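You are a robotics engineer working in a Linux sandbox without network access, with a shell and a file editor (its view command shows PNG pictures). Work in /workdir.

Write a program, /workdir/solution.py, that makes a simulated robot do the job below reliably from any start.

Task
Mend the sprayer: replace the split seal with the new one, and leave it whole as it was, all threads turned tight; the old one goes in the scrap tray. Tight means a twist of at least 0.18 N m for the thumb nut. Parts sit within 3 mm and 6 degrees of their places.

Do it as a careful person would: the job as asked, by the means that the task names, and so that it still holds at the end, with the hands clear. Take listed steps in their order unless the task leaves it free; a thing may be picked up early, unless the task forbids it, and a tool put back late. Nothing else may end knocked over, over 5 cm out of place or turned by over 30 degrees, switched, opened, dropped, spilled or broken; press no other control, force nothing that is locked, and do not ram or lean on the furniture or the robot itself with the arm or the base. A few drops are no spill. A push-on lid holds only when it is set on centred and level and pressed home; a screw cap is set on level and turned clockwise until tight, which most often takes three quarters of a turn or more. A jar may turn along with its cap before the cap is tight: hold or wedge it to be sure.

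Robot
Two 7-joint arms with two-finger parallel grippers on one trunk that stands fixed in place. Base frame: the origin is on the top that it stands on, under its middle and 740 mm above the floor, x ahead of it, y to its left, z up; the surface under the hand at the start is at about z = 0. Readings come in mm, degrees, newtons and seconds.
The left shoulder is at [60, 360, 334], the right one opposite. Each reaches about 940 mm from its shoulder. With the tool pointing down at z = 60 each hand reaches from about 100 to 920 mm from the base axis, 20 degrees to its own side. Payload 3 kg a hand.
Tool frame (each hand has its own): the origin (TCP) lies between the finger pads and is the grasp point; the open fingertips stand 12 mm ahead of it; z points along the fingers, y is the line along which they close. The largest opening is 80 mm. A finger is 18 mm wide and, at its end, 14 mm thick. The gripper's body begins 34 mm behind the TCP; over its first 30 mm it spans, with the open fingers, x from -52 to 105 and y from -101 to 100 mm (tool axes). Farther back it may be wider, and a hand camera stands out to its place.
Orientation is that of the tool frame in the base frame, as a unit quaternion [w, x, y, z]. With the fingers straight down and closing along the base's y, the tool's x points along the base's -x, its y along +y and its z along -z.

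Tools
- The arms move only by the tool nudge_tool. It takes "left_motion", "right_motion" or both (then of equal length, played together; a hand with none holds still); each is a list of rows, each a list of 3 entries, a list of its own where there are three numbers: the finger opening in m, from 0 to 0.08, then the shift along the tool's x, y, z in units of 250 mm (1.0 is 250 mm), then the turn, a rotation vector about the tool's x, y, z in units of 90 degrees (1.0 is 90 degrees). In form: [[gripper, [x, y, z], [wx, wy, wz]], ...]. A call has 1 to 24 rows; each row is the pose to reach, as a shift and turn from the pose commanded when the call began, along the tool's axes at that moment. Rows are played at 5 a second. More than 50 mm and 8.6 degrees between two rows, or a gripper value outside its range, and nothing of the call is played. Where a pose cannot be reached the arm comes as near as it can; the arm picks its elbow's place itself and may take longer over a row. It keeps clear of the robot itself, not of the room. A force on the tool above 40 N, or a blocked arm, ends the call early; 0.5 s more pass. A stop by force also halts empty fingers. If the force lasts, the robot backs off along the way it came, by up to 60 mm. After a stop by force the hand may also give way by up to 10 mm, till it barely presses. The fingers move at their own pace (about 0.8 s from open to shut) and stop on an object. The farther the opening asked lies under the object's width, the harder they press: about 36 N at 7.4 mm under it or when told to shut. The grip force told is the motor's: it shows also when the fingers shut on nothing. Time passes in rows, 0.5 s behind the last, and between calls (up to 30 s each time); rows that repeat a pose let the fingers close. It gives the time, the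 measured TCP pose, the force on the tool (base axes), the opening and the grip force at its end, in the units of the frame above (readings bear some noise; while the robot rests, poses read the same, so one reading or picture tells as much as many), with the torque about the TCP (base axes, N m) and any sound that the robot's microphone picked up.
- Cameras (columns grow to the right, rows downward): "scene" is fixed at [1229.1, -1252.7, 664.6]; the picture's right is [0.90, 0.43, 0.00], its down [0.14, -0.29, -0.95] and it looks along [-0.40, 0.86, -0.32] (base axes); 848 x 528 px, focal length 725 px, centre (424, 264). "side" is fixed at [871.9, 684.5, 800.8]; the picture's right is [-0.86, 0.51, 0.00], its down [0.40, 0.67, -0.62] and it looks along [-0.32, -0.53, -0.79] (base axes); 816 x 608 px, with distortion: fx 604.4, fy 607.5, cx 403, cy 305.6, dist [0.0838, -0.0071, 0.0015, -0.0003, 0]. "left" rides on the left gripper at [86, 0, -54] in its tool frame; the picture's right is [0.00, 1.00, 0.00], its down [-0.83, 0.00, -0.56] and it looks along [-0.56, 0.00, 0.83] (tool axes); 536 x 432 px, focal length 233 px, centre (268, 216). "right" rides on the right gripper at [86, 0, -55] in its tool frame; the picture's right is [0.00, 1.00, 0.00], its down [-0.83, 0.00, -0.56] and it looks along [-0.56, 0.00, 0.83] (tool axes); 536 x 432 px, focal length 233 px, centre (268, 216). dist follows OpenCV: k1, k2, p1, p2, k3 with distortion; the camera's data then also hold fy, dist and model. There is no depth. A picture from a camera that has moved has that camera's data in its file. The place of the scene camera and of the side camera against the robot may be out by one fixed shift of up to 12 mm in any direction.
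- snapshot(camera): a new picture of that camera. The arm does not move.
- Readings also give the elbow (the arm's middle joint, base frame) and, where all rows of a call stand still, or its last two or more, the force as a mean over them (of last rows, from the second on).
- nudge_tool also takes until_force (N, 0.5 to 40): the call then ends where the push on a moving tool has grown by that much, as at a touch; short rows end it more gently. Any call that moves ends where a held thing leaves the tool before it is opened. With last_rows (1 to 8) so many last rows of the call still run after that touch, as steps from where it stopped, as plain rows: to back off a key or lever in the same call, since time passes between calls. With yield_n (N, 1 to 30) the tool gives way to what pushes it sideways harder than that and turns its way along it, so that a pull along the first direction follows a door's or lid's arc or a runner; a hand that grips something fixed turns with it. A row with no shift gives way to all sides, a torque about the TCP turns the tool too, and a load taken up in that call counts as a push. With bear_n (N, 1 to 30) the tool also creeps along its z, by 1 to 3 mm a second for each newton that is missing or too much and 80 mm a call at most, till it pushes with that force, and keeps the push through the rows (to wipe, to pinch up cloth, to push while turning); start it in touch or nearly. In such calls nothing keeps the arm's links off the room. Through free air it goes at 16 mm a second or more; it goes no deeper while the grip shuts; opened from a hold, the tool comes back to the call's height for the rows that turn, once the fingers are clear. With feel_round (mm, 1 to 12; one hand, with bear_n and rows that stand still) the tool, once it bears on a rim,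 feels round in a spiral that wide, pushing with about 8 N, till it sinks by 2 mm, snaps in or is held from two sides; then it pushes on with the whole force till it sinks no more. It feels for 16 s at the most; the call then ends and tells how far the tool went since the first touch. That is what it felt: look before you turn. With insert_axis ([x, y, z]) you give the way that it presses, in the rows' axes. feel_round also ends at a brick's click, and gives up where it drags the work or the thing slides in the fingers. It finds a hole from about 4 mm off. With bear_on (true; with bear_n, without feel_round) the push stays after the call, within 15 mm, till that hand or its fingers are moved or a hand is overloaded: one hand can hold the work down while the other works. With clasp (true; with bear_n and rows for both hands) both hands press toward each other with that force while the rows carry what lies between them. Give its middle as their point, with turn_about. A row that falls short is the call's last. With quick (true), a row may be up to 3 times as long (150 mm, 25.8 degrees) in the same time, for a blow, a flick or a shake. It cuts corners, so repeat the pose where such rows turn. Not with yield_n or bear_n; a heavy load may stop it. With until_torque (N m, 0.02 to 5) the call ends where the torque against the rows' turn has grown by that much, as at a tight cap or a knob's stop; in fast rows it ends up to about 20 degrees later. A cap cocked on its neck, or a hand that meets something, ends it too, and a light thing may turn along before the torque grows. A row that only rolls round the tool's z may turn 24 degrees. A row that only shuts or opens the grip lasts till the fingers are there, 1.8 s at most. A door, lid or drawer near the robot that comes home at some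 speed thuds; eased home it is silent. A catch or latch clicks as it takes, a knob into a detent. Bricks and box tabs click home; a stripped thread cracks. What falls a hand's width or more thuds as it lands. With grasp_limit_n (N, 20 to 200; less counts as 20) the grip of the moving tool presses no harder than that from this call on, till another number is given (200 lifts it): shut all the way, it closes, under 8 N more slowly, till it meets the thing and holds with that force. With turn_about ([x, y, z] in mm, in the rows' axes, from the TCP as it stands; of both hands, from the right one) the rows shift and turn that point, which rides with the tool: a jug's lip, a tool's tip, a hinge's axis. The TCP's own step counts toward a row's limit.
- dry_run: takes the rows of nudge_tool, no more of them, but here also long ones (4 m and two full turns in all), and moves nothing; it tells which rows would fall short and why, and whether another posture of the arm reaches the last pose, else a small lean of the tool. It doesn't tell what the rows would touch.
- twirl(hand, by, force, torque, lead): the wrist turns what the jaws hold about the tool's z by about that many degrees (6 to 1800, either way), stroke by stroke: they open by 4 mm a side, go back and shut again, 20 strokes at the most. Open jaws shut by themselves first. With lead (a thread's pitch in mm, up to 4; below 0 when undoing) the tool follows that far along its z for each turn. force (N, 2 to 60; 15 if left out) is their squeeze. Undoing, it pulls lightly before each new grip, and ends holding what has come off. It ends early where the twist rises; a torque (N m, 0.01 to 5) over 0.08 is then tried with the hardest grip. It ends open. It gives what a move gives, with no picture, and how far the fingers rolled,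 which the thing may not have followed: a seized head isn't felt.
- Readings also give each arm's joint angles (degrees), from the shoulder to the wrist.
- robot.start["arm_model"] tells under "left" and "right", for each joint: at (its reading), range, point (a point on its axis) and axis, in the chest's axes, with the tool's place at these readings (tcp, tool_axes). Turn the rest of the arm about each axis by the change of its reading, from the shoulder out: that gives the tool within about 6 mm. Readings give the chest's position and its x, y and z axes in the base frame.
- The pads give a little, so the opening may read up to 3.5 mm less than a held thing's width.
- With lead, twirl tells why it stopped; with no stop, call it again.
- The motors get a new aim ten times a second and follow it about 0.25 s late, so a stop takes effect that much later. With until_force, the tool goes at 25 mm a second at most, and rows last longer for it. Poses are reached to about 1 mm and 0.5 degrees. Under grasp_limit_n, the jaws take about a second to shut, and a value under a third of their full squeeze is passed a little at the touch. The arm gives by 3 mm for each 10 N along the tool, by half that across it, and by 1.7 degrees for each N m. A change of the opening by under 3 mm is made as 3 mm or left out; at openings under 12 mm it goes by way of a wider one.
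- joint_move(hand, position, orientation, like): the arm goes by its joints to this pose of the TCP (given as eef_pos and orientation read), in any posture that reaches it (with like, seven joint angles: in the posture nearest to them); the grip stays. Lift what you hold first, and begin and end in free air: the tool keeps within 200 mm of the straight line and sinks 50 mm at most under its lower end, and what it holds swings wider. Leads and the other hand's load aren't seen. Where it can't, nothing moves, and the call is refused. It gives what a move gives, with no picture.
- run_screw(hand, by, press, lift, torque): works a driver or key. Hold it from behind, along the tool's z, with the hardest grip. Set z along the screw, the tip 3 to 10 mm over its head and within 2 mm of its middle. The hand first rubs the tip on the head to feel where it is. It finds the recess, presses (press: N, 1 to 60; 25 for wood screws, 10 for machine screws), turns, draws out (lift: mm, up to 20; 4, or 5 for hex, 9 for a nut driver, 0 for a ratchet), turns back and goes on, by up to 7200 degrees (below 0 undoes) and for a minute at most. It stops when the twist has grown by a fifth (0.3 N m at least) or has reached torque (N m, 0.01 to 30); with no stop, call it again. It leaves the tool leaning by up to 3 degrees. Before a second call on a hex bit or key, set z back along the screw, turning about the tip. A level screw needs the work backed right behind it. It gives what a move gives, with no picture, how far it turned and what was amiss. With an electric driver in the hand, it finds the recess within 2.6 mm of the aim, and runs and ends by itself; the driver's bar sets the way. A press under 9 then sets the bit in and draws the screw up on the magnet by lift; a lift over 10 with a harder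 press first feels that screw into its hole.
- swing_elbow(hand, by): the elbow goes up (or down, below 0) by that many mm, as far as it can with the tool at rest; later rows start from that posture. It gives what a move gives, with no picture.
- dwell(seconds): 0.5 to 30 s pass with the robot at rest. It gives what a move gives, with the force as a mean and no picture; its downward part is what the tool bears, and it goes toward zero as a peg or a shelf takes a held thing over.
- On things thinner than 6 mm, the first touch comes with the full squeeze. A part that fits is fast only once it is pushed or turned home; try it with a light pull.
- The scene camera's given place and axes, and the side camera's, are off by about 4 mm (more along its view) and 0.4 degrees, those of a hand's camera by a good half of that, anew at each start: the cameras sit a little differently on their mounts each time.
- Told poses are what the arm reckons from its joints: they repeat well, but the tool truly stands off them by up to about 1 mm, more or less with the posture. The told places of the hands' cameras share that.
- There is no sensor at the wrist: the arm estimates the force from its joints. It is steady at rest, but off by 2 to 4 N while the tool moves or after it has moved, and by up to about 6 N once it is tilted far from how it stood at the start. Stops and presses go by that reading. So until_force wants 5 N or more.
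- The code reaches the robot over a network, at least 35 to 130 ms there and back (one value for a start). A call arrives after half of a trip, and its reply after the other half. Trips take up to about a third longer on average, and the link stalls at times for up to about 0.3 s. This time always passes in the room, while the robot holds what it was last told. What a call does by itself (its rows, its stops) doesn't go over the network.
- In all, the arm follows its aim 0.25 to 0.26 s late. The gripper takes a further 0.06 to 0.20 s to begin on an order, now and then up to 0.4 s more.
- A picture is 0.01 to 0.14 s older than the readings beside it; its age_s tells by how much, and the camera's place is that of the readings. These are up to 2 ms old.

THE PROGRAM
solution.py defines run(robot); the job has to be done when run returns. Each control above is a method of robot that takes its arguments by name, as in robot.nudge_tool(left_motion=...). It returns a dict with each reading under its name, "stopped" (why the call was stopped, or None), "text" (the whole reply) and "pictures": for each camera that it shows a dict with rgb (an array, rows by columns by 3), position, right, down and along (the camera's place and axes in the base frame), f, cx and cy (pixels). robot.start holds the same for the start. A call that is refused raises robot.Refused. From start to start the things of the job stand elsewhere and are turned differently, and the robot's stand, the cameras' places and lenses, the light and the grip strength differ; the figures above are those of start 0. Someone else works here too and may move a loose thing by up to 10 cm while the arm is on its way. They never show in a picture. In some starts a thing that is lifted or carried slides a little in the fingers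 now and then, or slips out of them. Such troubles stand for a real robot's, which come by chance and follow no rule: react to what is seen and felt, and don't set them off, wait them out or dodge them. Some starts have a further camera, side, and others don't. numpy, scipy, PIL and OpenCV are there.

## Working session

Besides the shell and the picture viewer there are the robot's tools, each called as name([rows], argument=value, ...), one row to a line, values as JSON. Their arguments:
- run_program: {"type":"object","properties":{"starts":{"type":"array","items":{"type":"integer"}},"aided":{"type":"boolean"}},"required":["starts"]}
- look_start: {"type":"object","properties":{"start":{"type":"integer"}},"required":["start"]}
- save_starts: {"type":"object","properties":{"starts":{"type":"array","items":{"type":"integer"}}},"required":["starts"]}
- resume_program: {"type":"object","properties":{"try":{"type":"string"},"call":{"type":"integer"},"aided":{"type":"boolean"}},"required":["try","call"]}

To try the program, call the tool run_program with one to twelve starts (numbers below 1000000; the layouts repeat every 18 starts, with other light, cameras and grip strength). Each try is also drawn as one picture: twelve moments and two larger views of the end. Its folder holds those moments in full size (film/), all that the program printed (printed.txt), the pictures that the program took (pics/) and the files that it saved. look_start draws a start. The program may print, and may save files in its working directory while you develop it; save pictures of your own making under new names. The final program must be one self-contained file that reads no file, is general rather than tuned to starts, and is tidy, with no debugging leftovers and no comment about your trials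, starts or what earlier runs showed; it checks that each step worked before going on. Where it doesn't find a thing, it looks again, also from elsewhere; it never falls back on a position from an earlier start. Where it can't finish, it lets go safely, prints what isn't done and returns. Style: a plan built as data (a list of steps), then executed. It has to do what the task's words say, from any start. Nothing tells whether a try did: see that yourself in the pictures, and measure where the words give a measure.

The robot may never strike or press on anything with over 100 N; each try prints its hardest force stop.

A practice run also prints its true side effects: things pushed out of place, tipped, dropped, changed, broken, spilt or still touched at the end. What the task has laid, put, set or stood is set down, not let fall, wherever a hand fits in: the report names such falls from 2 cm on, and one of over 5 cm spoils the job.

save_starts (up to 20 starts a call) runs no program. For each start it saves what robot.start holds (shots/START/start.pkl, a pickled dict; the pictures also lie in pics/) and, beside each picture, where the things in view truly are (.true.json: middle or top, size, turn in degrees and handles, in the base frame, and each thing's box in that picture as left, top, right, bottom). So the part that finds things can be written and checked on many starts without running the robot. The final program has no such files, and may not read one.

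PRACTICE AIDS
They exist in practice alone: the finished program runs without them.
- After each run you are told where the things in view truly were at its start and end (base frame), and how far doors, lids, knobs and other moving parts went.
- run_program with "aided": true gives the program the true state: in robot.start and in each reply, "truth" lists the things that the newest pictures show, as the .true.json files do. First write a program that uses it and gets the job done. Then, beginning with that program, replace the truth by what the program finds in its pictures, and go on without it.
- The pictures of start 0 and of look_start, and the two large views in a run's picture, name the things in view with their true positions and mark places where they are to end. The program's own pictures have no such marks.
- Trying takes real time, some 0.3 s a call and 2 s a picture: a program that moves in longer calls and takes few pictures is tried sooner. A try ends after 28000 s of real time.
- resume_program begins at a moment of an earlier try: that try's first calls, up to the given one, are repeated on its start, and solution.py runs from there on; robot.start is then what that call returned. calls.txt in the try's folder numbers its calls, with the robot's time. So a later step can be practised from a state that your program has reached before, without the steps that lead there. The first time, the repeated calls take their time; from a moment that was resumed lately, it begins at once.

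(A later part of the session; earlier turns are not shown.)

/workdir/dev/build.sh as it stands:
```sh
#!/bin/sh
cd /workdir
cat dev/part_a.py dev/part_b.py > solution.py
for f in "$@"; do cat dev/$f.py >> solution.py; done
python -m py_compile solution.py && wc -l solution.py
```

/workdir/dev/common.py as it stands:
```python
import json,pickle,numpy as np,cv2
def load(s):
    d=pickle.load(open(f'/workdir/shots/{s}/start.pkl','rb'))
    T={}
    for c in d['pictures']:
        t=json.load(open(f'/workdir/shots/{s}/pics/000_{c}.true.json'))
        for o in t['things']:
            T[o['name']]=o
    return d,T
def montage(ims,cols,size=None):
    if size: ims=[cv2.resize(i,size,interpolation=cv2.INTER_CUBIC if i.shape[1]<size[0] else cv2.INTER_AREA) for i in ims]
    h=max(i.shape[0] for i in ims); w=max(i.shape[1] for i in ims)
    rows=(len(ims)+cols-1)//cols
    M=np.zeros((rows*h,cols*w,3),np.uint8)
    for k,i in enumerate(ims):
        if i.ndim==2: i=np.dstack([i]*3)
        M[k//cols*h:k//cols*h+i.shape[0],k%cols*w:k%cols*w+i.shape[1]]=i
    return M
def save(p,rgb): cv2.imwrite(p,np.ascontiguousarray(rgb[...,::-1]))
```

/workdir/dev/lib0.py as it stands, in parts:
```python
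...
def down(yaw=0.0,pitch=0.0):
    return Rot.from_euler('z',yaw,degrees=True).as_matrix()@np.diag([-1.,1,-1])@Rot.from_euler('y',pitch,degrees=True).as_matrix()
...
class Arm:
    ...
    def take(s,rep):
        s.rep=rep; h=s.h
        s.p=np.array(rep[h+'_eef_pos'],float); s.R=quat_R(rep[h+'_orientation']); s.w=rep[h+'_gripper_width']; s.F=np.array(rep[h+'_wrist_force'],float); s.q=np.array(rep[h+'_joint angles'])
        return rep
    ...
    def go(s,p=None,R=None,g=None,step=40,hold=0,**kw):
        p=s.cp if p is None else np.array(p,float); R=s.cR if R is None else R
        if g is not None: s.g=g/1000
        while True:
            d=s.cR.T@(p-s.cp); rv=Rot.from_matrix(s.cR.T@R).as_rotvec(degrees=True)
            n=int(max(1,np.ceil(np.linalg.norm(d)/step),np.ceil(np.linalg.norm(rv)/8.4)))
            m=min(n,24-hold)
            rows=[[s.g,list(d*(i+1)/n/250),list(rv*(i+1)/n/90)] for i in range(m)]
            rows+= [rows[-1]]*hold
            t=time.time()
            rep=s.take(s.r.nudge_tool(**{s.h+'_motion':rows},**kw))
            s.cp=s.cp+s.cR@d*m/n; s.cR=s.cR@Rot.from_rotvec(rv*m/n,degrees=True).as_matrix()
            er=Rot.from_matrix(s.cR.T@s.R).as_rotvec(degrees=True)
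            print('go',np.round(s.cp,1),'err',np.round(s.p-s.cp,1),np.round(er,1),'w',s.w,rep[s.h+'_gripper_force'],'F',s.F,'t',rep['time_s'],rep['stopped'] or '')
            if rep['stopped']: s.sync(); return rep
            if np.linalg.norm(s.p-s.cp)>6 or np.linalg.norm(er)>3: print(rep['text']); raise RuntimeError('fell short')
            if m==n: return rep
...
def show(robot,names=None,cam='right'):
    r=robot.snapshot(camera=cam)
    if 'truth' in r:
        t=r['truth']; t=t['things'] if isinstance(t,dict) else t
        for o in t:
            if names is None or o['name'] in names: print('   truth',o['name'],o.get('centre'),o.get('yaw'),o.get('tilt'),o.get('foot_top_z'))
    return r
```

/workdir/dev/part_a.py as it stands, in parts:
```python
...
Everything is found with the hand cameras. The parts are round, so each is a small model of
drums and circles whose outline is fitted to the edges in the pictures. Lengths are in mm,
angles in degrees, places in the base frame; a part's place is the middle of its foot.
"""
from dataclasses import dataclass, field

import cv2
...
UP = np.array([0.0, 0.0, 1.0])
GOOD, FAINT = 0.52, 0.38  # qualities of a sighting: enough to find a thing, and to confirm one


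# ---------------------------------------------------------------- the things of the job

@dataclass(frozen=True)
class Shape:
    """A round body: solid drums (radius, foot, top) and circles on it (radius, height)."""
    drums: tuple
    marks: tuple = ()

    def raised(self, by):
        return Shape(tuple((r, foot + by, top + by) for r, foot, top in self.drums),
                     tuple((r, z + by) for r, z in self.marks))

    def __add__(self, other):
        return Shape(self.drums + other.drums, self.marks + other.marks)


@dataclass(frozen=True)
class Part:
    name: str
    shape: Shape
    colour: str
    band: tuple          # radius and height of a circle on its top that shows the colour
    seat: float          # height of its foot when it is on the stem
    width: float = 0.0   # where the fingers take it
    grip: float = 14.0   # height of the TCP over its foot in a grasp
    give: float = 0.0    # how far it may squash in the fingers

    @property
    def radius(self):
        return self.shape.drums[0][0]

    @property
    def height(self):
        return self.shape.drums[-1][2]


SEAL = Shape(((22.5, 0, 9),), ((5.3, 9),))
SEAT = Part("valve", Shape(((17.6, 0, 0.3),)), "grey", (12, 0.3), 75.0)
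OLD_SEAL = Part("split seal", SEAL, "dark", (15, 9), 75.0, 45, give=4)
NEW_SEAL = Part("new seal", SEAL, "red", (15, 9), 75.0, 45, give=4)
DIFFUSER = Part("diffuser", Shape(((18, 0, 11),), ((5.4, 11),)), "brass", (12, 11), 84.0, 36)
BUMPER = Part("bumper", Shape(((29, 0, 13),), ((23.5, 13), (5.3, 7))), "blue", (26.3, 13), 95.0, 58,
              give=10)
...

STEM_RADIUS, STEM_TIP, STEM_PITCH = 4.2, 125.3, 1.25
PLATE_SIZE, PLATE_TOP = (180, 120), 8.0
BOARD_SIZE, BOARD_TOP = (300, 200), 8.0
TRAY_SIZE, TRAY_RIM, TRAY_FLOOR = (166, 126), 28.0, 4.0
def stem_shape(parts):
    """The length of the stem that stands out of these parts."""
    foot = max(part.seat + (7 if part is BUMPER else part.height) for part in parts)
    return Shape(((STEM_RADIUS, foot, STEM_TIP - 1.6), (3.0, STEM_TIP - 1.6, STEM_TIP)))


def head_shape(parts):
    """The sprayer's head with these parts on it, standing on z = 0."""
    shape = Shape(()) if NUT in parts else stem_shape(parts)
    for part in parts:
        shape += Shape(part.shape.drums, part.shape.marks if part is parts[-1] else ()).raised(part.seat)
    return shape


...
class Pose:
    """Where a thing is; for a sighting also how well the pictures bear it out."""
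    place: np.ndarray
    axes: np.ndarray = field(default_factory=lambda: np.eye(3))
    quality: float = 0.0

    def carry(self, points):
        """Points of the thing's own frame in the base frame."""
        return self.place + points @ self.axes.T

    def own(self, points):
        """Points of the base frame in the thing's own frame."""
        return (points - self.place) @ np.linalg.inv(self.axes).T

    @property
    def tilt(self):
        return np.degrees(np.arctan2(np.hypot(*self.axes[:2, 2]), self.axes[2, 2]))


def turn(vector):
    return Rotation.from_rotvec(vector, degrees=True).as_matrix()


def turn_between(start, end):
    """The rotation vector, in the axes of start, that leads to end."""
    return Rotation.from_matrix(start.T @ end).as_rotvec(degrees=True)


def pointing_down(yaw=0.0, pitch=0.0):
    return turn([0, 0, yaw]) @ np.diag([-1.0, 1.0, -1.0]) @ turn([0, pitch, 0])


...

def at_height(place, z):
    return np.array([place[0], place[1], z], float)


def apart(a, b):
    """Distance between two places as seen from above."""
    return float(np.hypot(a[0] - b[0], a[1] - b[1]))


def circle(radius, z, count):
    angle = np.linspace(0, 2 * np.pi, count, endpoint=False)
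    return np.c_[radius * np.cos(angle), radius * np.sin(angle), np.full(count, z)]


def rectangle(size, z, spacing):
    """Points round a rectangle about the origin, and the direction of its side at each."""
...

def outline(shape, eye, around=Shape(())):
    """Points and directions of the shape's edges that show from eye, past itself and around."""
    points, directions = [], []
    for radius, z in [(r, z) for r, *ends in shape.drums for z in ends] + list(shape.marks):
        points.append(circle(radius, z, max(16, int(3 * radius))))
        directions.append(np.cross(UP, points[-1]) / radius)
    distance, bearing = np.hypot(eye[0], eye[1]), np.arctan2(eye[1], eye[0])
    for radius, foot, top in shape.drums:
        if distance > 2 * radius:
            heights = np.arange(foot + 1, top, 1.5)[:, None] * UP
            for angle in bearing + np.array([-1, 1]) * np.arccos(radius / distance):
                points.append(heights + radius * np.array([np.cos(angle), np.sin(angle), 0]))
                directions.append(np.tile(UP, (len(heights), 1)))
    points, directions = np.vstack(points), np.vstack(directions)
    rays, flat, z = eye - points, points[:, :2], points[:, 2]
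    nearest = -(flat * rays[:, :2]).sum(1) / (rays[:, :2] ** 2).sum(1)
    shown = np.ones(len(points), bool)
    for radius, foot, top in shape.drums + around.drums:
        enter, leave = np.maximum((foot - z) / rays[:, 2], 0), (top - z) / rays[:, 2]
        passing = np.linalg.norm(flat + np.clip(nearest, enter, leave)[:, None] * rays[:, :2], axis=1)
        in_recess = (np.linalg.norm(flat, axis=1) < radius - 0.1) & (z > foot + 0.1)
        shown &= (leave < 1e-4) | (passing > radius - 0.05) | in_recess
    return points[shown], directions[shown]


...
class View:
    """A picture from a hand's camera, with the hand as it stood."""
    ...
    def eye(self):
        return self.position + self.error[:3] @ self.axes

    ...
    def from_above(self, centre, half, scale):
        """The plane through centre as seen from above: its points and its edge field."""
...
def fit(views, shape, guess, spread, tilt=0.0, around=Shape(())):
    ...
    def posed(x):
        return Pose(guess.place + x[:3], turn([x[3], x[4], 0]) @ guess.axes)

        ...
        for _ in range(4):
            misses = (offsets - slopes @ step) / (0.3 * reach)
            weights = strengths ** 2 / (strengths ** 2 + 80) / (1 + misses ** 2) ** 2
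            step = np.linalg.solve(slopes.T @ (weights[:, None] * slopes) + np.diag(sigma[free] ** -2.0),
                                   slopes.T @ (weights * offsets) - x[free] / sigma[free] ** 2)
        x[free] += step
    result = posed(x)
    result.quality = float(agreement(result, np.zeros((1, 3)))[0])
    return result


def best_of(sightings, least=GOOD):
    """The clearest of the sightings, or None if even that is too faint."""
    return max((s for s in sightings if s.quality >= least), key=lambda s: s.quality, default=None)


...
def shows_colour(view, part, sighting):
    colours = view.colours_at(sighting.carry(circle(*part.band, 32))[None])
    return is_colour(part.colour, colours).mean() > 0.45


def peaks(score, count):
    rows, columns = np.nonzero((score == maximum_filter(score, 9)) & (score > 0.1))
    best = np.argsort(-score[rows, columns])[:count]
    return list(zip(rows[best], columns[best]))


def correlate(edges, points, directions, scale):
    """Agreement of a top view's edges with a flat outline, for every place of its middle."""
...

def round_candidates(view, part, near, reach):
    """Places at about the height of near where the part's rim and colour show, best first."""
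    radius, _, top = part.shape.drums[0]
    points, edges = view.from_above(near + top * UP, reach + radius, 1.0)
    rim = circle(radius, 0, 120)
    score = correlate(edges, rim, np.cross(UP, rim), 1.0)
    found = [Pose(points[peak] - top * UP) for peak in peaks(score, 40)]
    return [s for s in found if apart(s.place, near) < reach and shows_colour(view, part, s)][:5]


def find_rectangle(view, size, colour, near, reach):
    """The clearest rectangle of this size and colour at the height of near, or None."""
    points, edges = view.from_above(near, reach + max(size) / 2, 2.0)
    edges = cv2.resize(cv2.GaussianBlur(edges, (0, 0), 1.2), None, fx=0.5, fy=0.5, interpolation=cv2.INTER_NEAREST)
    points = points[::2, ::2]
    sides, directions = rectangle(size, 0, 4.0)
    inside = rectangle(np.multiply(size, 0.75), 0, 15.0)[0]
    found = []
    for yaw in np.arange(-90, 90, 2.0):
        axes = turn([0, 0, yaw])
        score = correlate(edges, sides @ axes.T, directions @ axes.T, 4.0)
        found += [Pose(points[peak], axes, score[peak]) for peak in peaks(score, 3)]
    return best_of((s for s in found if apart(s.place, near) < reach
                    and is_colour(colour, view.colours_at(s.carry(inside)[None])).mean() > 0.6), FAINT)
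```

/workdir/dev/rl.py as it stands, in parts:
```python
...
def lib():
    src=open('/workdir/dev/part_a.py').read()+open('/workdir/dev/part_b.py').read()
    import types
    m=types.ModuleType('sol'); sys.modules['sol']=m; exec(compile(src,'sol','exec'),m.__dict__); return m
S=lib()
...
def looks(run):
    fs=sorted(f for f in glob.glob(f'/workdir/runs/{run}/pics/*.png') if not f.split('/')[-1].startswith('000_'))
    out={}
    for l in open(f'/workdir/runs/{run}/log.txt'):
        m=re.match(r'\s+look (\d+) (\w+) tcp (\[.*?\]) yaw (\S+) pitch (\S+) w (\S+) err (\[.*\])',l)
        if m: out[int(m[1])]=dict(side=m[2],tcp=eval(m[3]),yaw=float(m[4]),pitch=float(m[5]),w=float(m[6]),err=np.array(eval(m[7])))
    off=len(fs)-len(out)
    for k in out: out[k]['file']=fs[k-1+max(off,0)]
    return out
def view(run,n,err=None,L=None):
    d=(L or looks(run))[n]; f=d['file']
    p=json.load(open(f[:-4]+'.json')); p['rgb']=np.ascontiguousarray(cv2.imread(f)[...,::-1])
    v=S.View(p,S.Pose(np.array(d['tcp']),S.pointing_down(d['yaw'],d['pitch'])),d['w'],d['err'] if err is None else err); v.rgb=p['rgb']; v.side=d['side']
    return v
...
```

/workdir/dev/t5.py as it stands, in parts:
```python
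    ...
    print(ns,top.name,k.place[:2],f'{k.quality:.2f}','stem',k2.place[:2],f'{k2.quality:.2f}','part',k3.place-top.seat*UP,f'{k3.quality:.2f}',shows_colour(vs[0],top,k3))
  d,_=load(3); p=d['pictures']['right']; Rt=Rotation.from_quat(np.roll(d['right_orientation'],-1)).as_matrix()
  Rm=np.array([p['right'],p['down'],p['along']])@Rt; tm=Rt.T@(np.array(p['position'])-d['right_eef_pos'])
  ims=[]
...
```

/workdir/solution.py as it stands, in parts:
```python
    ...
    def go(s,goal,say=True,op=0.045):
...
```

View /workdir/out/a.png

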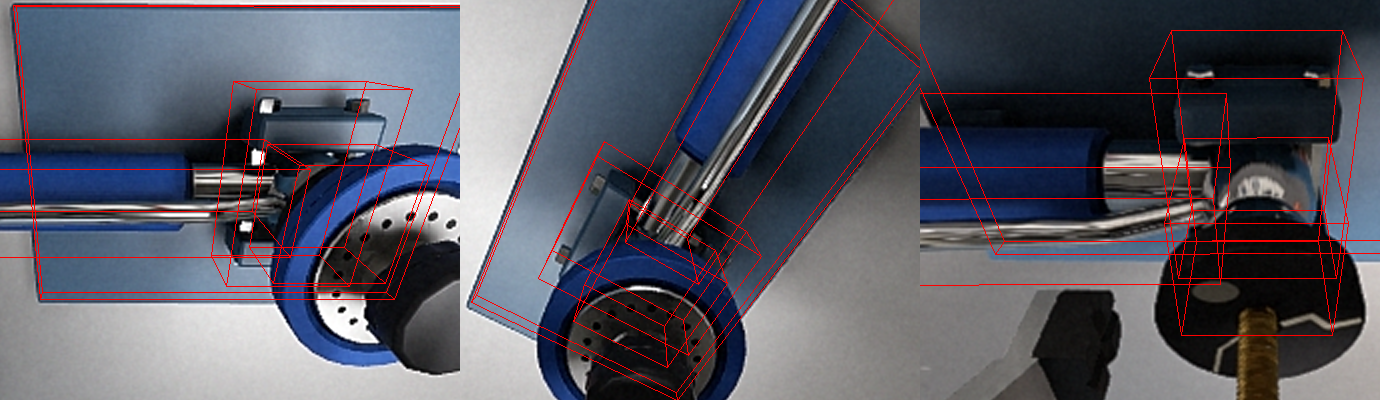

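```bash
cd /workdir && cp dev/part_a.py dev/old_a.py && cp dev/part_b.py dev/old_b.py && python - <<'EOF'
p='dev/part_a.py'; s=open(p).read()
def rep(a,b):
    global s
    assert s.count(a)==1,(s.count(a),a)
    s=s.replace(a,b)
def between(a,b,new):
    global s
    i=s.index(a); j=s.index(b,i) if b else len(s)
    s=s[:i]+new+s[j:]

between("@dataclass(frozen=True)\nclass Part:","STEM_RADIUS,",'''@dataclass(frozen=True)
class Part:
    name: str
    shape: Shape
    colour: str
    band: tuple          # radius and height of a circle on it that shows the colour
    seat: float          # height of its foot when it is on the stem
    sided: bool = False  # whether its top differs from its foot
    give: float = 0.0    # how far it may squash in the fingers

    @property
    def radius(self):
        return self.shape.drums[0][0]

    @property
    def height(self):
        return self.shape.drums[-1][2]

    @property
    def width(self):
        """Of the topmost drum, where the fingers take the part when it stands upright."""
        return 2 * self.shape.drums[-1][0]

    @property
    def grip(self):
        """Height of the TCP over the foot in that grasp."""
        return self.shape.drums[-1][1] + 14


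SEAL = Shape(((22.5, 0, 9),), ((5.3, 9), (5.3, 0)))
SEAT = Part("valve", Shape(((17.6, 0, 0.3),)), "grey", (12, 0.3), 75.0)
OLD_SEAL = Part("split seal", SEAL, "dark", (15, 9), 75.0, give=4)
NEW_SEAL = Part("new seal", SEAL, "red", (15, 9), 75.0, give=4)
DIFFUSER = Part("diffuser", Shape(((18, 0, 11),), ((5.2, 11), (5.2, 0))), "brass", (12, 11), 84.0)
BUMPER = Part("bumper", Shape(((29, 0, 13),), ((23.5, 13), (5.3, 7), (5.3, 0))), "blue", (26.3, 13), 95.0,
              sided=True, give=10)
FACE = Part("spray face", Shape(((21, 0, 6), (9.5, 6, 17.3)), ((5.3, 17.3), (5.3, 0))), "grey", (19, 6), 102.0,
            sided=True)
NUT = Part("thumb nut", Shape(((13.1, 0, 14.7),), ((4.3, 0),)), "dark", (9, 14.7), 119.3, sided=True)

''')
rep('''    quality: float = 0.0

''','''    quality: float = 0.0   # mean agreement of the outline with the edges
    evidence: float = 0.0  # the same summed up, so that outlines of unlike length compare

''')
between("def pointing_down","def at_height",'''def pointing_down(yaw=0.0, pitch=0.0, roll=0.0):
    """The axes of a hand that is turned about the vertical, then leant about its own y and x."""
    return turn([0, 0, yaw]) @ np.diag([-1.0, 1.0, -1.0]) @ turn([roll, pitch, 0])


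def attitude_of(axes):
    """The yaw, pitch and roll of a hand's axes."""
    _, _, sine, cosine = Rotation.from_matrix(axes @ pointing_down().T).as_quat()
    yaw = 2 * np.degrees(np.arctan2(sine, cosine))
    roll, pitch, _ = turn_between(pointing_down(yaw), axes)
    return yaw, pitch, roll


''')
rep('''def outline(shape, eye''','''def rims(part, pose):
    """Points on the rims of a part's drums."""
    return pose.carry(np.vstack([circle(r, z, 16) for r, *ends in part.shape.drums for z in ends]))


def resting(part, place, axes):
    """The pose of a part that lies in this way with its middle over the place."""
    lowest = rims(part, Pose(np.zeros(3), axes))[:, 2].min()
    return Pose(place - at_height(axes[:, 2] * part.height / 2, lowest), axes)


def footing(part, pose):
    """The place under a part's middle on which it rests."""
    return at_height(pose.carry(part.height / 2 * UP), rims(part, pose)[:, 2].min())


def turned_over(part, pose):
    return Pose(pose.carry(part.height * UP), pose.axes @ turn([180, 0, 0]))


def ways_to_lie(part, askew):
    """Axes for the ways in which a part may lie: flat, or else leaning or on its side."""
    tilts = np.arange(22.5, 180, 22.5) if askew else np.array([0, 180])
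    return [turn([0, 0, bearing]) @ turn([tilt, 0, 0]) for tilt in tilts[part.sided | (tilts <= 90)]
            for bearing in np.linspace(0, 360, 1 + int(16 * np.sin(np.radians(tilt))), endpoint=False)]


def outline(shape, eye''')
rep('''        enter, leave = np.maximum((foot - z) / rays[:, 2], 0), (top - z) / rays[:, 2]
''','''        crossings = np.array([foot - z, top - z]) / (rays[:, 2] + 1e-9)
        enter, leave = np.maximum(crossings.min(0), 0), crossings.max(0)
''')
rep("(z > foot + 0.1)\n","(z > foot + 0.1) & (rays[:, 2] > 0)\n")
rep("turn([x[3], x[4], 0]) @ guess.axes)","turn(guess.axes[:, :2] @ x[3:]) @ guess.axes)")
rep('''    return result


def best_of''','''    result.evidence = (result.quality - FAINT) * sum(len(points) for points, _ in outlines)
    return result


def best_of''')
rep('''    """The clearest of the sightings, or None if even that is too faint."""
    return max((s for s in sightings if s.quality >= least), key=lambda s: s.quality, default=None)''',
'''    """The best borne out of the sightings, or None if all are too faint."""
    return max((s for s in sightings if s.quality >= least), key=lambda s: s.evidence, default=None)''')
between("def round_candidates","def find_rectangle",'''def candidates(view, part, near, reach, ways, count):
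    """Rough poses, best first, in which the part's outline and colour show resting at the height of near."""
    found, scale, tile = [], 1.4, 50
    steps = 2 * tile * np.arange(-((reach + tile) // (2 * tile)), (reach + tile) // (2 * tile) + 1)
    for place in (near + (x, y, 0) for x in steps for y in steps if np.hypot(x, y) < reach + tile):
        middle = place + part.height / 2 * UP
        points, edges = view.from_above(middle, tile + 1.6 * part.radius, scale)
        in_tile = np.abs(points - middle).max(2) < tile + 3

        def flattened(line):
            return (view.eye + (line - view.eye) * (middle - view.eye)[2] / (line - view.eye)[:, 2:]) - middle

        for axes in ways if edges.any() else ():
            pose = resting(part, place, axes)
            line, directions = outline(part.shape, pose.own(view.eye))
            flat = flattened(pose.carry(line))
            score = correlate(edges, flat, flattened(pose.carry(line + 0.1 * directions)) - flat, scale)
            found += [Pose(pose.place + points[peak] - middle, axes, score[peak]) for peak in peaks(score * in_tile, 4)]
    found.sort(key=lambda s: -s.quality)
    return list(islice((s for s in found if apart(s.place, near) < reach and shows_colour(view, part, s)), count))


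def settle(views, part, guess, spread):
    """Fit a loose part in place and tilt; a tilt too slight to be real is taken for none."""
    seen = fit(views, part.shape, fit(views, part.shape, guess, spread, tilt=10), (0.6, 0.6, 0.6), tilt=5)
    if seen.tilt > 90 and not part.sided:
        seen = replace(turned_over(part, seen), quality=seen.quality, evidence=seen.evidence)
    if not SLIGHT < seen.tilt < 180 - SLIGHT:
        seen = replace(seen, axes=turn([180 * (seen.tilt > 90), 0, 0]))
    return seen


def spot_part(view, part, near, reach, askew=False):
    """Search a picture for the part lying about at the height of near; its pose or None."""
    rough = candidates(view, part, near, reach, ways_to_lie(part, askew), 12 if askew else 5)
    return best_of(s for s in (settle([view], part, r, (2, 2, 4)) for r in rough) if shows_colour(view, part, s))


def make_out(views, part, spotted):
    """How a part that was spotted truly lies, from pictures taken at two places; None if it is not there."""
    guesses = [spotted, turned_over(part, spotted)]
    for askew, count in ((False, 2), (True, 6)):
        guesses += candidates(views[-1], part, footing(part, spotted), 30, ways_to_lie(part, askew), count)
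    found = (settle(views, part, guess, (3, 3, 5)) for guess in guesses)
    return best_of(s for s in found if all(shows_colour(view, part, s) for view in views))


''')
rep("found += [Pose(points[peak], axes, score[peak]) for peak in peaks(score, 3)]","found += [Pose(points[peak], axes, score[peak], score[peak]) for peak in peaks(score, 3)]")
rep("from dataclasses import dataclass, field\n","from dataclasses import dataclass, field, replace\nfrom itertools import islice\n")
rep("and to confirm one\n","and to confirm one\nSLIGHT = 6.5              # the least tilt that pictures tell from none\n")
open(p,'w').write(s)
EOF
cat > dev/part_b.py <<'EOF'


# ---------------------------------------------------------------- an arm

PLAY = 18.0   # how much wider than a part the fingers open for it
TOUCH = 6.0   # N
PITCHES = (0, -15, 15, -25, 30, 45)  # at which the hand's body still clears the top that a part lies on


class Mishap(Exception):
    """A step went wrong in a way that looking and trying again may mend."""


class Arm:
    """One arm. Its yaw is counted through, as the wrist winds."""

    def __init__(self, robot, side, loose):
        self.robot, self.side = robot, side
        self.loose = loose  # where it notes the parts that it lets go of
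        self.outward = 1 if side == "left" else -1
        self.camera_error = np.zeros(6)
        self.part = None  # what it holds,
        self.span = 0.0   # how wide that is between the fingers,
        self.load = None  # and its pose in the tool's frame
        self.read(robot.start)
        self.aim = self.tool
        self.opening = min(self.width, 80.0)

    def read(self, reply):
        quaternion = np.roll(reply[self.side + "_orientation"], -1)
        self.tool = Pose(np.array(reply[self.side + "_eef_pos"], float), Rotation.from_quat(quaternion).as_matrix())
        self.width, self.squeeze = reply[self.side + "_gripper_width"], reply[self.side + "_gripper_force"]
        yaw, *lean = attitude_of(self.tool.axes)
        wound = self.outward * (reply[self.side + "_joint angles"][6] - 30)
        self.yaw = wound + (yaw - wound + 180) % 360 - 180
        self.pitch, self.roll = 5 * np.round(np.divide(lean, 5))

    def call(self, control, **arguments):
        """Run a control of the robot; returns why it was stopped, if it was."""
        try:
            reply = getattr(self.robot, control)(**arguments)
        except self.robot.Refused as refusal:
            self.aim = self.tool
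            raise Mishap(f"the robot refused: {refusal}") from refusal
        self.read(reply)
        stopped = reply["stopped"] or ""
        if stopped or control != "nudge_tool":
            self.aim = self.tool
        if self.part and ("left the tool" in stopped or not self.grips(self.part, self.span)):
            part, self.part, self.aim = self.part, None, self.tool
            self.loose[part] = Pose(at_height(self.tool.place, 0))
            raise Mishap(f"the {part.name} slipped out of the fingers")
        return stopped

    def grips(self, part, span):
        return self.squeeze > 1.5 and span - part.give - 3 < self.width < span + 3

    def rows(self, path):
        """The rows that lead from the present aim through poses given as place, yaw, pitch and roll."""
        return [[self.opening / 1000, (self.aim.own(pose[:3]) / 250).tolist(),
                 (turn_between(self.aim.axes, pointing_down(*pose[3:])) / 90).tolist()] for pose in path]

    @property
    def stance(self):
        return np.r_[self.aim.place, self.yaw, self.pitch, self.roll]

    def move(self, place=None, yaw=None, pitch=None, roll=None, opening=None, pace=40.0, rest=0, **options):
        """Go straight to a pose. With until_force, returns False if a touch ended the move."""
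        if opening is not None:
            self.opening = min(opening, 80.0)
        start = self.stance
        goal = np.r_[start[:3] if place is None else place,
                     [old if new is None else new for old, new in zip(start[3:], (yaw, pitch, roll))]]
        count = int(max(np.linalg.norm((goal - start)[:3]) / pace, np.linalg.norm((goal - start)[3:]) / 7.5)) + 1
        path = list(np.linspace(start, goal, count + 1)[1:]) + [goal] * rest
        for stretch in (path[first:first + 22] for first in range(0, len(path), 22)):
            rows = self.rows(stretch)
            self.aim = Pose(stretch[-1][:3], pointing_down(*stretch[-1][3:]))
            stopped = self.call("nudge_tool", **{self.side + "_motion": rows}, **options)
            if stopped and "until_force" in options:
                return False
            shift, twist = self.tool.place - self.aim.place, turn_between(self.aim.axes, self.tool.axes)
            if stopped or np.linalg.norm(shift) > 6 or np.linalg.norm(twist) > 4:
                self.aim = self.tool
                raise Mishap(f"the {self.side} hand did not get where it was sent")
            # The arm follows its aim with a little stick and slip; the readings keep the aim from drifting.
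            self.aim = Pose(self.aim.place + 0.35 * shift, self.aim.axes @ turn(0.35 * twist))
        return True

    def back_out(self, by, **options):
        self.move(self.aim.place - by * pointing_down(*self.stance[3:])[:, 2], **options)

    def rise(self, z, **options):
        if self.aim.place[2] < z - 2:
            self.move(at_height(self.aim.place, z), **options)

    def serves(self, place):
        """Whether the hand gets to the place with ease when it points down."""
        return apart(place, (60, 360 * self.outward)) < 770 and place[1] * self.outward > -200

    def can_reach(self, place, yaw, pitch):
        over = np.r_[place[:2], self.aim.place[2], yaw, pitch, 0]
        path = np.r_[np.linspace(self.stance, over, 12), np.linspace(over, np.r_[place, over[3:]], 4)]
        return "every row is in reach" in self.robot.dry_run(**{self.side + "_motion": self.rows(path)})["text"]

    def look(self):
        picture = self.robot.snapshot(camera=self.side)["pictures"][self.side]
        return View(picture, self.tool, self.width, self.camera_error)

    def close_on(self, part, span, seen):
        """Shut the fingers on the part and take note of how it lies between them."""
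        self.move(opening=span - 7.5 if part.give else 0, rest=2, grasp_limit_n=22 if part.give else 32)
        if not self.grips(part, span):
            self.move(opening=span + PLAY, rest=1)
            raise Mishap(f"the fingers missed the {part.name}")
        self.loose.pop(part, None)
        along = self.tool.axes.T @ seen.axes[:, 2]
        axes = turn([0, np.degrees(np.arctan2(along[0], along[2])), 0])  # the fingers have squared it to their faces
        middle = self.tool.own(seen.carry(part.height / 2 * UP)) * [1, 0, 1]
        self.part, self.span, self.load = part, span, Pose(middle - part.height / 2 * axes[:, 2], axes, GOOD)

    def check_load(self, view):
        """See how the held part lies in the fingers, as it may have slid or turned there."""
        part, across = self.part, self.tool.axes[:, 1]
        squash = np.eye(3) - np.outer(across, across) * bool(part.give) * max(0, 1 - (self.width + 0.7) / self.span)
        seen = fit([view], part.shape, Pose(self.held.place, squash @ self.held.axes), (1.5, 1.5, 0))
        slid = fit([view], part.shape, seen, (2.5, 2.5, 3))
        if abs(slid.place[2] - seen.place[2]) > 1.3 and slid.quality > seen.quality:
            seen = slid
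        turned = fit([view], part.shape, slid, (2, 2, 2), tilt=8)
        if turned.quality > seen.quality + 0.05:
            seen = turned
        if part.sided:
            seen = best_of([seen, fit([view], part.shape, turned_over(part, seen), (1, 1, 1))], -1)
        self.load.quality = seen.quality
        if seen.quality > FAINT:
            axes = self.tool.axes.T @ np.linalg.inv(squash) @ seen.axes
            self.load = Pose(self.tool.own(seen.place), axes, seen.quality)

    @property
    def held(self):
        """The held part's pose in the base frame."""
        return Pose(self.tool.carry(self.load.place), self.tool.axes @ self.load.axes)

    @property
    def holds_square(self):
        """Whether the load is known to lie well in the fingers and in line with them, either way up."""
        if self.load.quality <= FAINT or abs(self.load.place[0]) > 7:
            return False
        return self.load.tilt < 5 or (self.load.tilt > 175 and self.span == self.part.width
                                      and abs(self.load.place[2] - self.part.grip) < 6)

    @property
    def holds_upright(self):
        return self.holds_square and self.load.tilt > 90

    def bring(self, foot, **options):
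        """Move so that the held part's foot comes to this place."""
        return self.move(foot - pointing_down(*self.stance[3:]) @ self.load.place, **options)

    def release(self):
        self.loose[self.part], self.part = self.held, None
        self.move(opening=self.span + PLAY, rest=1)


# ---------------------------------------------------------------- grasps

def clearance(points, tool, opening):
    """The least distance of the points from the hand, as it comes in along its fingers."""
    local = tool.own(points)
    local[:, 1] = np.abs(local[:, 1])
    boxes = np.array([[[-9, opening / 2, -300], [9, opening / 2 + 14, 12]],  # finger
                      [[-11, 0, -300], [11, opening / 2 + 26, -14]],         # its root
                      [[-24, -101, -300], [24, 101, -34]],                   # palm
                      [[-52, -20, -300], [0, 20, -34]],                      # block on the palm
                      [[70, -17, -300], [105, 17, -38]],                     # camera
                      [[0, -17, -300], [105, 17, -70]],                      # its stalk
                      [[-55, -55, -300], [55, 55, -100]]])                   # wrist
    outside = np.maximum(boxes[:, :1] - local, local - boxes[:, 1:])
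    return (np.linalg.norm(np.maximum(outside, 0), axis=2) + np.minimum(outside.max(2), 0)).min()


def grasp_point(part, seen, pitch):
    """Where the TCP goes to take a part that lies like this, and how wide the part is there."""
    if not (seen.tilt or pitch):
        return seen.place + part.grip * UP, part.width
    middle = seen.carry(part.shape.drums[0][2] / 2 * UP)
    fingertips = 12 * np.cos(np.radians(pitch)) + 9 * abs(np.sin(np.radians(pitch)))
    return at_height(middle, max(middle[2] + 4, footing(part, seen)[2] + fingertips + 2)), 2 * part.radius


def levelling(part, axis):
    """The pitch at which to let go of a part whose axis lies so in the tool, and how ill it then lands."""
    def cost(pitch):
        tilt = np.degrees(np.arccos(np.clip(pointing_down(0, pitch)[2] @ axis, -1, 1)))
        lean = min(tilt, 180 - tilt)
        return lean / 20 + max(0, lean - 35) / 3 + 4 * (part.sided and tilt > 90) + abs(pitch) / 100

    pitch = min(range(min(PITCHES), max(PITCHES) + 1, 5), key=cost)
    return pitch, cost(pitch)


def grasps(arm, part, seen, obstacles):
    """Yaws and pitches at which to take the part, the best first."""
    obstacles = obstacles[(obstacles[:, 2] > footing(part, seen)[2] + 4)
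                          & (np.linalg.norm(obstacles - seen.place, axis=1) < 320)]

    def merit(attitude):
        place, span = grasp_point(part, seen, attitude[1])
        tool = Pose(place, pointing_down(*attitude))
        room = clearance(np.vstack([obstacles, place - 100 * UP]), tool, span + PLAY)
        axis = tool.axes.T @ seen.axes[:, 2]
        return (min(3 * room, room, 8) - 40 * abs(axis[1]) - levelling(part, axis)[1]
                - abs(attitude[0]) / 90 - abs(attitude[1]) / 15 - 3 * (abs(axis[0]) > 0.08))

    yaws = -arm.outward * np.arange(-45, 226, 10)
    return sorted(((yaw, pitch) for yaw in np.r_[0, yaws] for pitch in PITCHES), key=merit, reverse=True)


def slab(pose, size, spacing=8.0):
    """Points all over a rectangle."""
    x, y = np.meshgrid(*(np.linspace(-s / 2, s / 2, int(s / spacing) + 1) for s in size))
    return pose.carry(np.c_[x.ravel(), y.ravel(), np.zeros(x.size)])


# ---------------------------------------------------------------- the job

TRAVEL = 165.0   # height of the TCP at which a hand and its load clear the sprayer's head
LOW = 70.0       # and at which they clear what lies on the table
SURVEY = 330.0   # height of the TCP for an overview, and out of the way
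MEETING = 260.0  # and at which the hands meet, lying level
LOWEST = 92.5    # height of the TCP over the stem at which the palm just clears its tip
TIGHT, FIRM = 0.2, 0.3       # N m on the thumb nut: what it must bear, and the most that it is given
STROKE, STROKES = 150.0, 16  # turn of the wrist on the thumb nut between two grips; how many at most

LOOKOUTS = {"right": [(470, -20), (470, -300), (400, -160), (560, -160), (470, 170), (470, -450)],
            "left": [(470, 330), (470, 480), (400, 400), (560, 400), (470, 180)]}
CALIBRATION_VIEWS = [(70, 0, 0), (35, 75, 0), (35, -75, 0), (0, 0, 0), (20, 0, 60), (20, 0, 120)]
PARKING = [(-15, 48), (-15, -48), (75, -48), (75, 48), (105, 0), (30, 0), (-105, 62), (-105, -62)]
SEARCH = [(0, 0), (90, 0), (0, -130), (0, 130), (-90, 0), (130, -130), (130, 130), (-130, -150), (-130, 150),
          (220, 0), (0, -300), (0, 300), (160, -300), (160, 300), (0, -480), (0, 480)]
FEELERS = [(0, 0), (1.3, 0), (-1.3, 0), (0, 1.3), (0, -1.3), (2, 2), (-2, -2), (2, -2), (-2, 2)]


class Job:
    """What is known of the table, and the steps of the plan."""

    def __init__(self, robot):
        self.head = [SEAT, OLD_SEAL, DIFFUSER, BUMPER, FACE, NUT]  # what sits on the stem
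        self.loose = {}    # the parts that lie about, each with its pose as last known
        self.stem = None   # where the stem's axis meets the table
        self.valve = None  # axes of the valve, x along its handle
        self.board = self.tray = None
        self.blocked = []  # places where something else stands in the way
        self.right, self.left = Arm(robot, "right", self.loose), Arm(robot, "left", self.loose)

    def obstacles(self, but=None):
        """Points on all that a hand must keep clear of."""
        valve = Pose(self.stem, self.valve)
        points = [valve.carry(circle(19, z, 12)) for z in (50, 62)]
        points += [rims(part, Pose(at_height(self.stem, part.seat))) for part in self.head]
        points += [valve.carry(circle(STEM_RADIUS, z, 4)) for z in np.linspace(80, STEM_TIP, 6)]
        for middle, size in (((0, 0, 40), (44, 64)), ((75, 0, 40), (130, 28)), ((75, 0, 62), (130, 12)),
                             ((20, 0, PLATE_TOP), PLATE_SIZE)):
            points.append(slab(Pose(valve.carry(np.array(middle)), self.valve), size, 6.0))
        points += [rims(part, pose) for part, pose in self.loose.items() if part is not but]
        points += [place + circle(8, 0, 6) for place in self.blocked]
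        points += [slab(self.board, BOARD_SIZE), self.tray.carry(rectangle(TRAY_SIZE, 0, 6.0)[0])]
        points.append(slab(Pose(np.array([270, 0, 135]), turn([0, 63, 0])), (300, 640), 12.0))  # the leaflet's room
        return np.vstack(points)

    # -- getting about

    def other(self, arm):
        return self.left if arm is self.right else self.right

    def arm_for(self, place, arm):
        """This arm if it serves the place, else the other."""
        return arm if arm.serves(place) or not self.other(arm).serves(place) else self.other(arm)

    def stand_by(self, arm):
        place = np.array([470, 480 * arm.outward, SURVEY])
        if np.linalg.norm(arm.aim.place - place) > 20:
            arm.rise(TRAVEL)
            arm.move(place, 0, 0, 0)

    def travel(self, arm, place, yaw=0.0, pitch=0.0, **options):
        self.stand_by(self.other(arm))
        arm.rise(TRAVEL)
        arm.move(place, yaw, pitch, 0, **options)

    def carry(self, arm, place, yaw=0.0):
        """Take the load towards the place, low and round the valve where it goes along the handle."""
        across = self.valve[:, 1] * -np.sign(self.valve[0, 1])
        way = [at_height(self.stem + 95 * across, TRAVEL),
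               at_height(self.stem + 70 * across + 170 * self.valve[:, 0], LOW)]
        start, end = (np.array([arm.aim.place, place]) - self.stem) @ self.valve[:, 0]
        if arm is self.left or arm.pitch or arm.roll or min(start, end) > 20 or max(start, end) < 200:
            self.travel(arm, at_height(place, TRAVEL), yaw)
        elif start < end:
            arm.rise(TRAVEL)
            for spot in way:
                arm.move(spot)
            arm.move(at_height(place, LOW), yaw)
        else:
            for spot in way[::-1]:
                arm.move(spot, yaw)

    def lookouts(self, arm):
        """Overviews of the arm's side of the table, one after the other."""
        for spot in LOOKOUTS[arm.side]:
            self.travel(arm, at_height(spot, SURVEY))
            yield arm.look()

    def view_of(self, arm, place, back=25.0, aside=0.0, yaw=0.0):
        """A picture from the travelling height, with the camera drawn back towards the place."""
        self.travel(arm, at_height(place, TRAVEL) + turn([0, 0, yaw]) @ [back, aside, 0], yaw, rest=1)
        return arm.look()

    # -- finding things

    def find_sprayer(self):
        for view in self.lookouts(self.right):
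            if self.spot_head(view, view.eye + [140, 0, 0], 330):
                return self.calibrate(self.right)
        raise Mishap("the sprayer is not to be seen")

    def spot_head(self, view, near, reach):
        """Search the picture for the sprayer's head as it should now be."""
        key = max(self.head, key=lambda part: part.radius)
        found = candidates(view, key, at_height(near, key.seat), reach, [np.eye(3)], 5)
        head = best_of(fit([view], head_shape(self.head), Pose(at_height(s.place, 0)), (2, 2, 0)) for s in found)
        plate = head and find_rectangle(view, PLATE_SIZE, "bluish", at_height(head.place, PLATE_TOP), 35)
        if plate:
            self.stem = head.place
            self.valve = plate.axes @ turn([0, 0, 180 * (plate.own(head.place)[0] > 0)])
        return bool(plate)

    def calibrate(self, arm):
        """Learn how the hand's camera sits on its mount, from the head seen from several sides."""
        self.find_stem(arm)
        views = [self.view_of(arm, self.stem, back, aside, -arm.outward * yaw) for back, aside, yaw in CALIBRATION_VIEWS]
        for spread in ((4, 4, 2), (1, 1, 1)):
            seen = [fit([view], head_shape(self.head), Pose(self.stem), spread) for view in views]
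            clear = [k for k, s in enumerate(seen) if s.quality > FAINT]
            if len(clear) < len(views) - 1:
                raise Mishap("the sprayer's head did not show from all sides")
            arm.camera_error[:] = camera_error([views[k] for k in clear], [seen[k] for k in clear])
            self.stem = fit(views, head_shape(self.head), Pose(self.stem), (3, 3, 0)).place

    def find_stem(self, arm, yaw=0.0):
        """Look closely at the stem, following the valve if it has moved; returns the picture."""
        for back in (25, 50, 5, 70):
            view = self.view_of(arm, self.stem, back, yaw=yaw)
            head = fit([view], head_shape(self.head), Pose(self.stem), (3, 3, 0))
            if head.quality > GOOD - 0.05:
                if NUT not in self.head:
                    head = fit([view], stem_shape(self.head), head, (0.4, 0.4, 0))
                self.stem = head.place
                return view
            self.spot_head(view, self.stem, 140)
        raise Mishap("the sprayer's head does not look as it should")

    def find_board(self):
        for view in self.lookouts(self.right):
            seal = spot_part(view, NEW_SEAL, at_height(view.eye + [140, 0, 0], BOARD_TOP), 330)
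            board = seal and find_rectangle(view, BOARD_SIZE, "white", at_height(seal.place, BOARD_TOP), 220)
            if board and abs(board.place[1] - view.eye[1]) < 200:
                self.loose[NEW_SEAL], self.board = seal, board
                self.blocked.append(at_height(seal.place, 2 * BOARD_TOP))  # the seal's stand
                return
        raise Mishap("the board with the new seal is not to be seen")

    def find_tray(self):
        for view in self.lookouts(self.left):
            tray = find_rectangle(view, TRAY_SIZE, "orange", at_height(view.eye + [140, 0, 0], TRAY_RIM), 260)
            if tray:
                self.tray = tray
                return
        raise Mishap("the scrap tray is not to be seen")

    def follow_tray(self):
        """Stand over the tray, wherever it is now; returns the picture."""
        for _ in range(3):
            last = self.tray
            view = self.view_of(self.left, last.place, 10)
            tray = find_rectangle(view, TRAY_SIZE, "orange", last.place, 130)
            if tray is None:
                self.find_tray()
                continue
            self.tray = tray
            if apart(last.place, tray.place) < 30:
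                return view
        raise Mishap("the scrap tray does not stay in view")

    def seen_on_stem(self, views, part):
        """The part's pose if it is anywhere on the stem, else None."""
        stem = Shape(()) if part is NUT else stem_shape(self.head + [part])
        found = [fit(views, part.shape, Pose(at_height(self.stem, z), axes), (1, 1, 2.5), around=stem)
                 for axes in ways_to_lie(part, False)[:1] for z in np.arange(part.seat, STEM_TIP + 3, 6)]
        return best_of(s for s in found if shows_colour(views[0], part, s) and apart(s.place, self.stem) < 4)

    def spottings(self, view, part, spot):
        """Where the picture seems to show the part: lying flat, then askew, then up on the valve."""
        for askew in (False, True):
            yield spot_part(view, part, at_height(spot, TRAY_FLOOR), 150, askew)
        if apart(spot, self.stem) < 110:
            for z in (40, self.head[-1].seat + self.head[-1].height, STEM_TIP - 6):
                yield spot_part(view, part, at_height(self.stem, z), 45, True)

    def locate(self, arm, part):
        """Search round a loose part's last place; returns an arm for it, its pose and pictures of it."""
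        last = self.loose[part].place
        if apart(last, self.stem) < 60:
            views = [self.view_of(arm, self.stem, back) for back in (60, 10)]
            seen = self.seen_on_stem(views, part)
            if seen:
                return arm, seen, views
        for shift in SEARCH:
            spot = np.clip(last[:2] + shift, (380, -560), (700, 560))
            arm = self.arm_for(spot + (25, 0), arm)
            view = self.view_of(arm, spot)
            for spotted in filter(None, self.spottings(view, part, spot)):
                taker = self.arm_for(spotted.place + (55, 0, 0), arm)
                place = np.maximum(spotted.place, (370, -np.inf, 0))
                aside = np.copysign(50, place[1] - self.stem[1])
                views = [view if taker is arm and apart(place, spot) < 20 else self.view_of(taker, place),
                         self.view_of(taker, place, 55, aside)]
                seen = make_out(views, part, spotted)
                if seen:
                    self.loose[part] = seen
                    return taker, seen, views
        raise Mishap(f"the {part.name} is not to be seen")

    # -- taking parts

    def fetch(self, arm, part):
        """Get the part into a hand, upright and square in the fingers; returns the arm that has it."""
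        for _ in range(5):
            arm = next((a for a in (self.right, self.left) if a.part), None) or self.take(arm, part)
            if arm.holds_upright:
                return arm
            if arm.holds_square:
                self.hand_over(arm)
            else:
                self.park(arm)
        raise Mishap(f"the {part.name} does not come to lie well in the fingers")

    def take(self, arm, part):
        """Take the part as it lies, with this arm if it can; returns the arm that has it."""
        if part in self.head:
            views = [self.find_stem(arm)]
            seen = Pose(at_height(self.stem, part.seat))
        else:
            arm, seen, views = self.locate(arm, part)
        if apart(seen.place, self.stem) < 5 and seen.tilt < 90:
            self.take_off_stem(arm, part, seen)
        else:
            self.pick_up(arm, part, seen, views)
        return arm

    def take_off_stem(self, arm, part, seen):
        place = at_height(seen.place, max(seen.place[2] + part.grip, LOWEST))
        self.travel(arm, at_height(place, TRAVEL), opening=part.width + PLAY)
        seen = self.reach_round(arm, part, seen, place, Shape(()) if part is NUT else stem_shape([part]))
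        if part is NUT:
            self.unscrew(arm)
            seen = Pose(arm.tool.place - part.grip * UP)
        arm.close_on(part, part.width, seen)
        self.head = [p for p in self.head if p is not part]
        arm.bring(at_height(arm.held.place, max(STEM_TIP, arm.held.place[2]) + 6), pace=6)

    def unscrew(self, arm):
        for force in (20, 20, 30, 40):
            stopped = arm.call("twirl", hand=arm.side, by=-900, force=force, lead=-STEM_PITCH)
            if "come off" in stopped:
                return
            arm.move(at_height(self.stem, arm.aim.place[2]), opening=NUT.width + PLAY)
        raise Mishap("the thumb nut does not come off")

    def pick_up(self, arm, part, seen, views):
        for yaw, pitch in grasps(arm, part, seen, self.obstacles(part))[:40]:
            if arm.can_reach(grasp_point(part, seen, pitch)[0], yaw, pitch):
                break
        else:
            raise Mishap(f"the {part.name} lies out of reach")
        place, span = grasp_point(part, seen, pitch)
        hover = place - 32 * pointing_down(yaw, pitch)[:, 2]
        self.travel(arm, at_height(hover, max(TRAVEL, hover[2])), yaw, pitch, opening=span + PLAY)
        arm.move(hover + 30 * UP)
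        self.approach(arm, part, hover, pace=10)
        views = views + [arm.look()]
        seen = settle(views, part, seen, (2, 2, 2))
        self.confirm(views[-1], part, seen, Shape(()))
        place, span = grasp_point(part, seen, pitch)
        arm.close_on(part, span, self.reach_round(arm, part, seen, place, Shape(())))
        arm.back_out(35, pace=15)
        arm.check_load(arm.look())

    def approach(self, arm, part, place, pace):
        if not arm.move(place, pace=pace, rest=1, until_force=TOUCH) and np.linalg.norm(arm.tool.place - place) > 3:
            raise Mishap(f"something is in the hand's way at the {part.name}")

    def confirm(self, view, part, seen, around):
        """The part's pose in a picture from close by, where it must still be."""
        near = fit([view], part.shape, seen, (2, 2, 0), around=around)
        if near.quality < FAINT or not shows_colour(view, part, near):
            raise Mishap(f"the {part.name} is no longer where it was")
        return near

    def reach_round(self, arm, part, seen, place, around):
        """Bring the open fingers round the part; returns its pose as seen from there."""
        arm.move(place - 22 * pointing_down(arm.yaw, arm.pitch)[:, 2], pace=20)
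        self.approach(arm, part, place, pace=4)
        near = self.confirm(arm.look(), part, seen, around)
        if apart(near.place, seen.place) > 2.5:
            arm.move(arm.aim.place + near.place - seen.place, pace=4)
        return near

    def hand_over(self, giver):
        """Pass the load to the other hand, face to face, which turns it over."""
        part, taker = giver.part, self.other(giver)
        meeting = np.array([np.clip(self.stem[0] - 100, 430, 520), 0, MEETING])
        self.travel(giver, meeting + (0, 60 * giver.outward, 0))
        giver.move(meeting, roll=90 * giver.outward)
        giver.check_load(giver.look())
        if not giver.holds_square:
            raise Mishap(f"the {part.name} has shifted in the fingers")
        seen = giver.held if giver.load.tilt < 90 else turned_over(part, giver.held)
        place = seen.carry(part.grip * UP)
        taker.move(place + (0, 150 * taker.outward, 0), -90 * taker.outward, -90, opening=part.width + PLAY)
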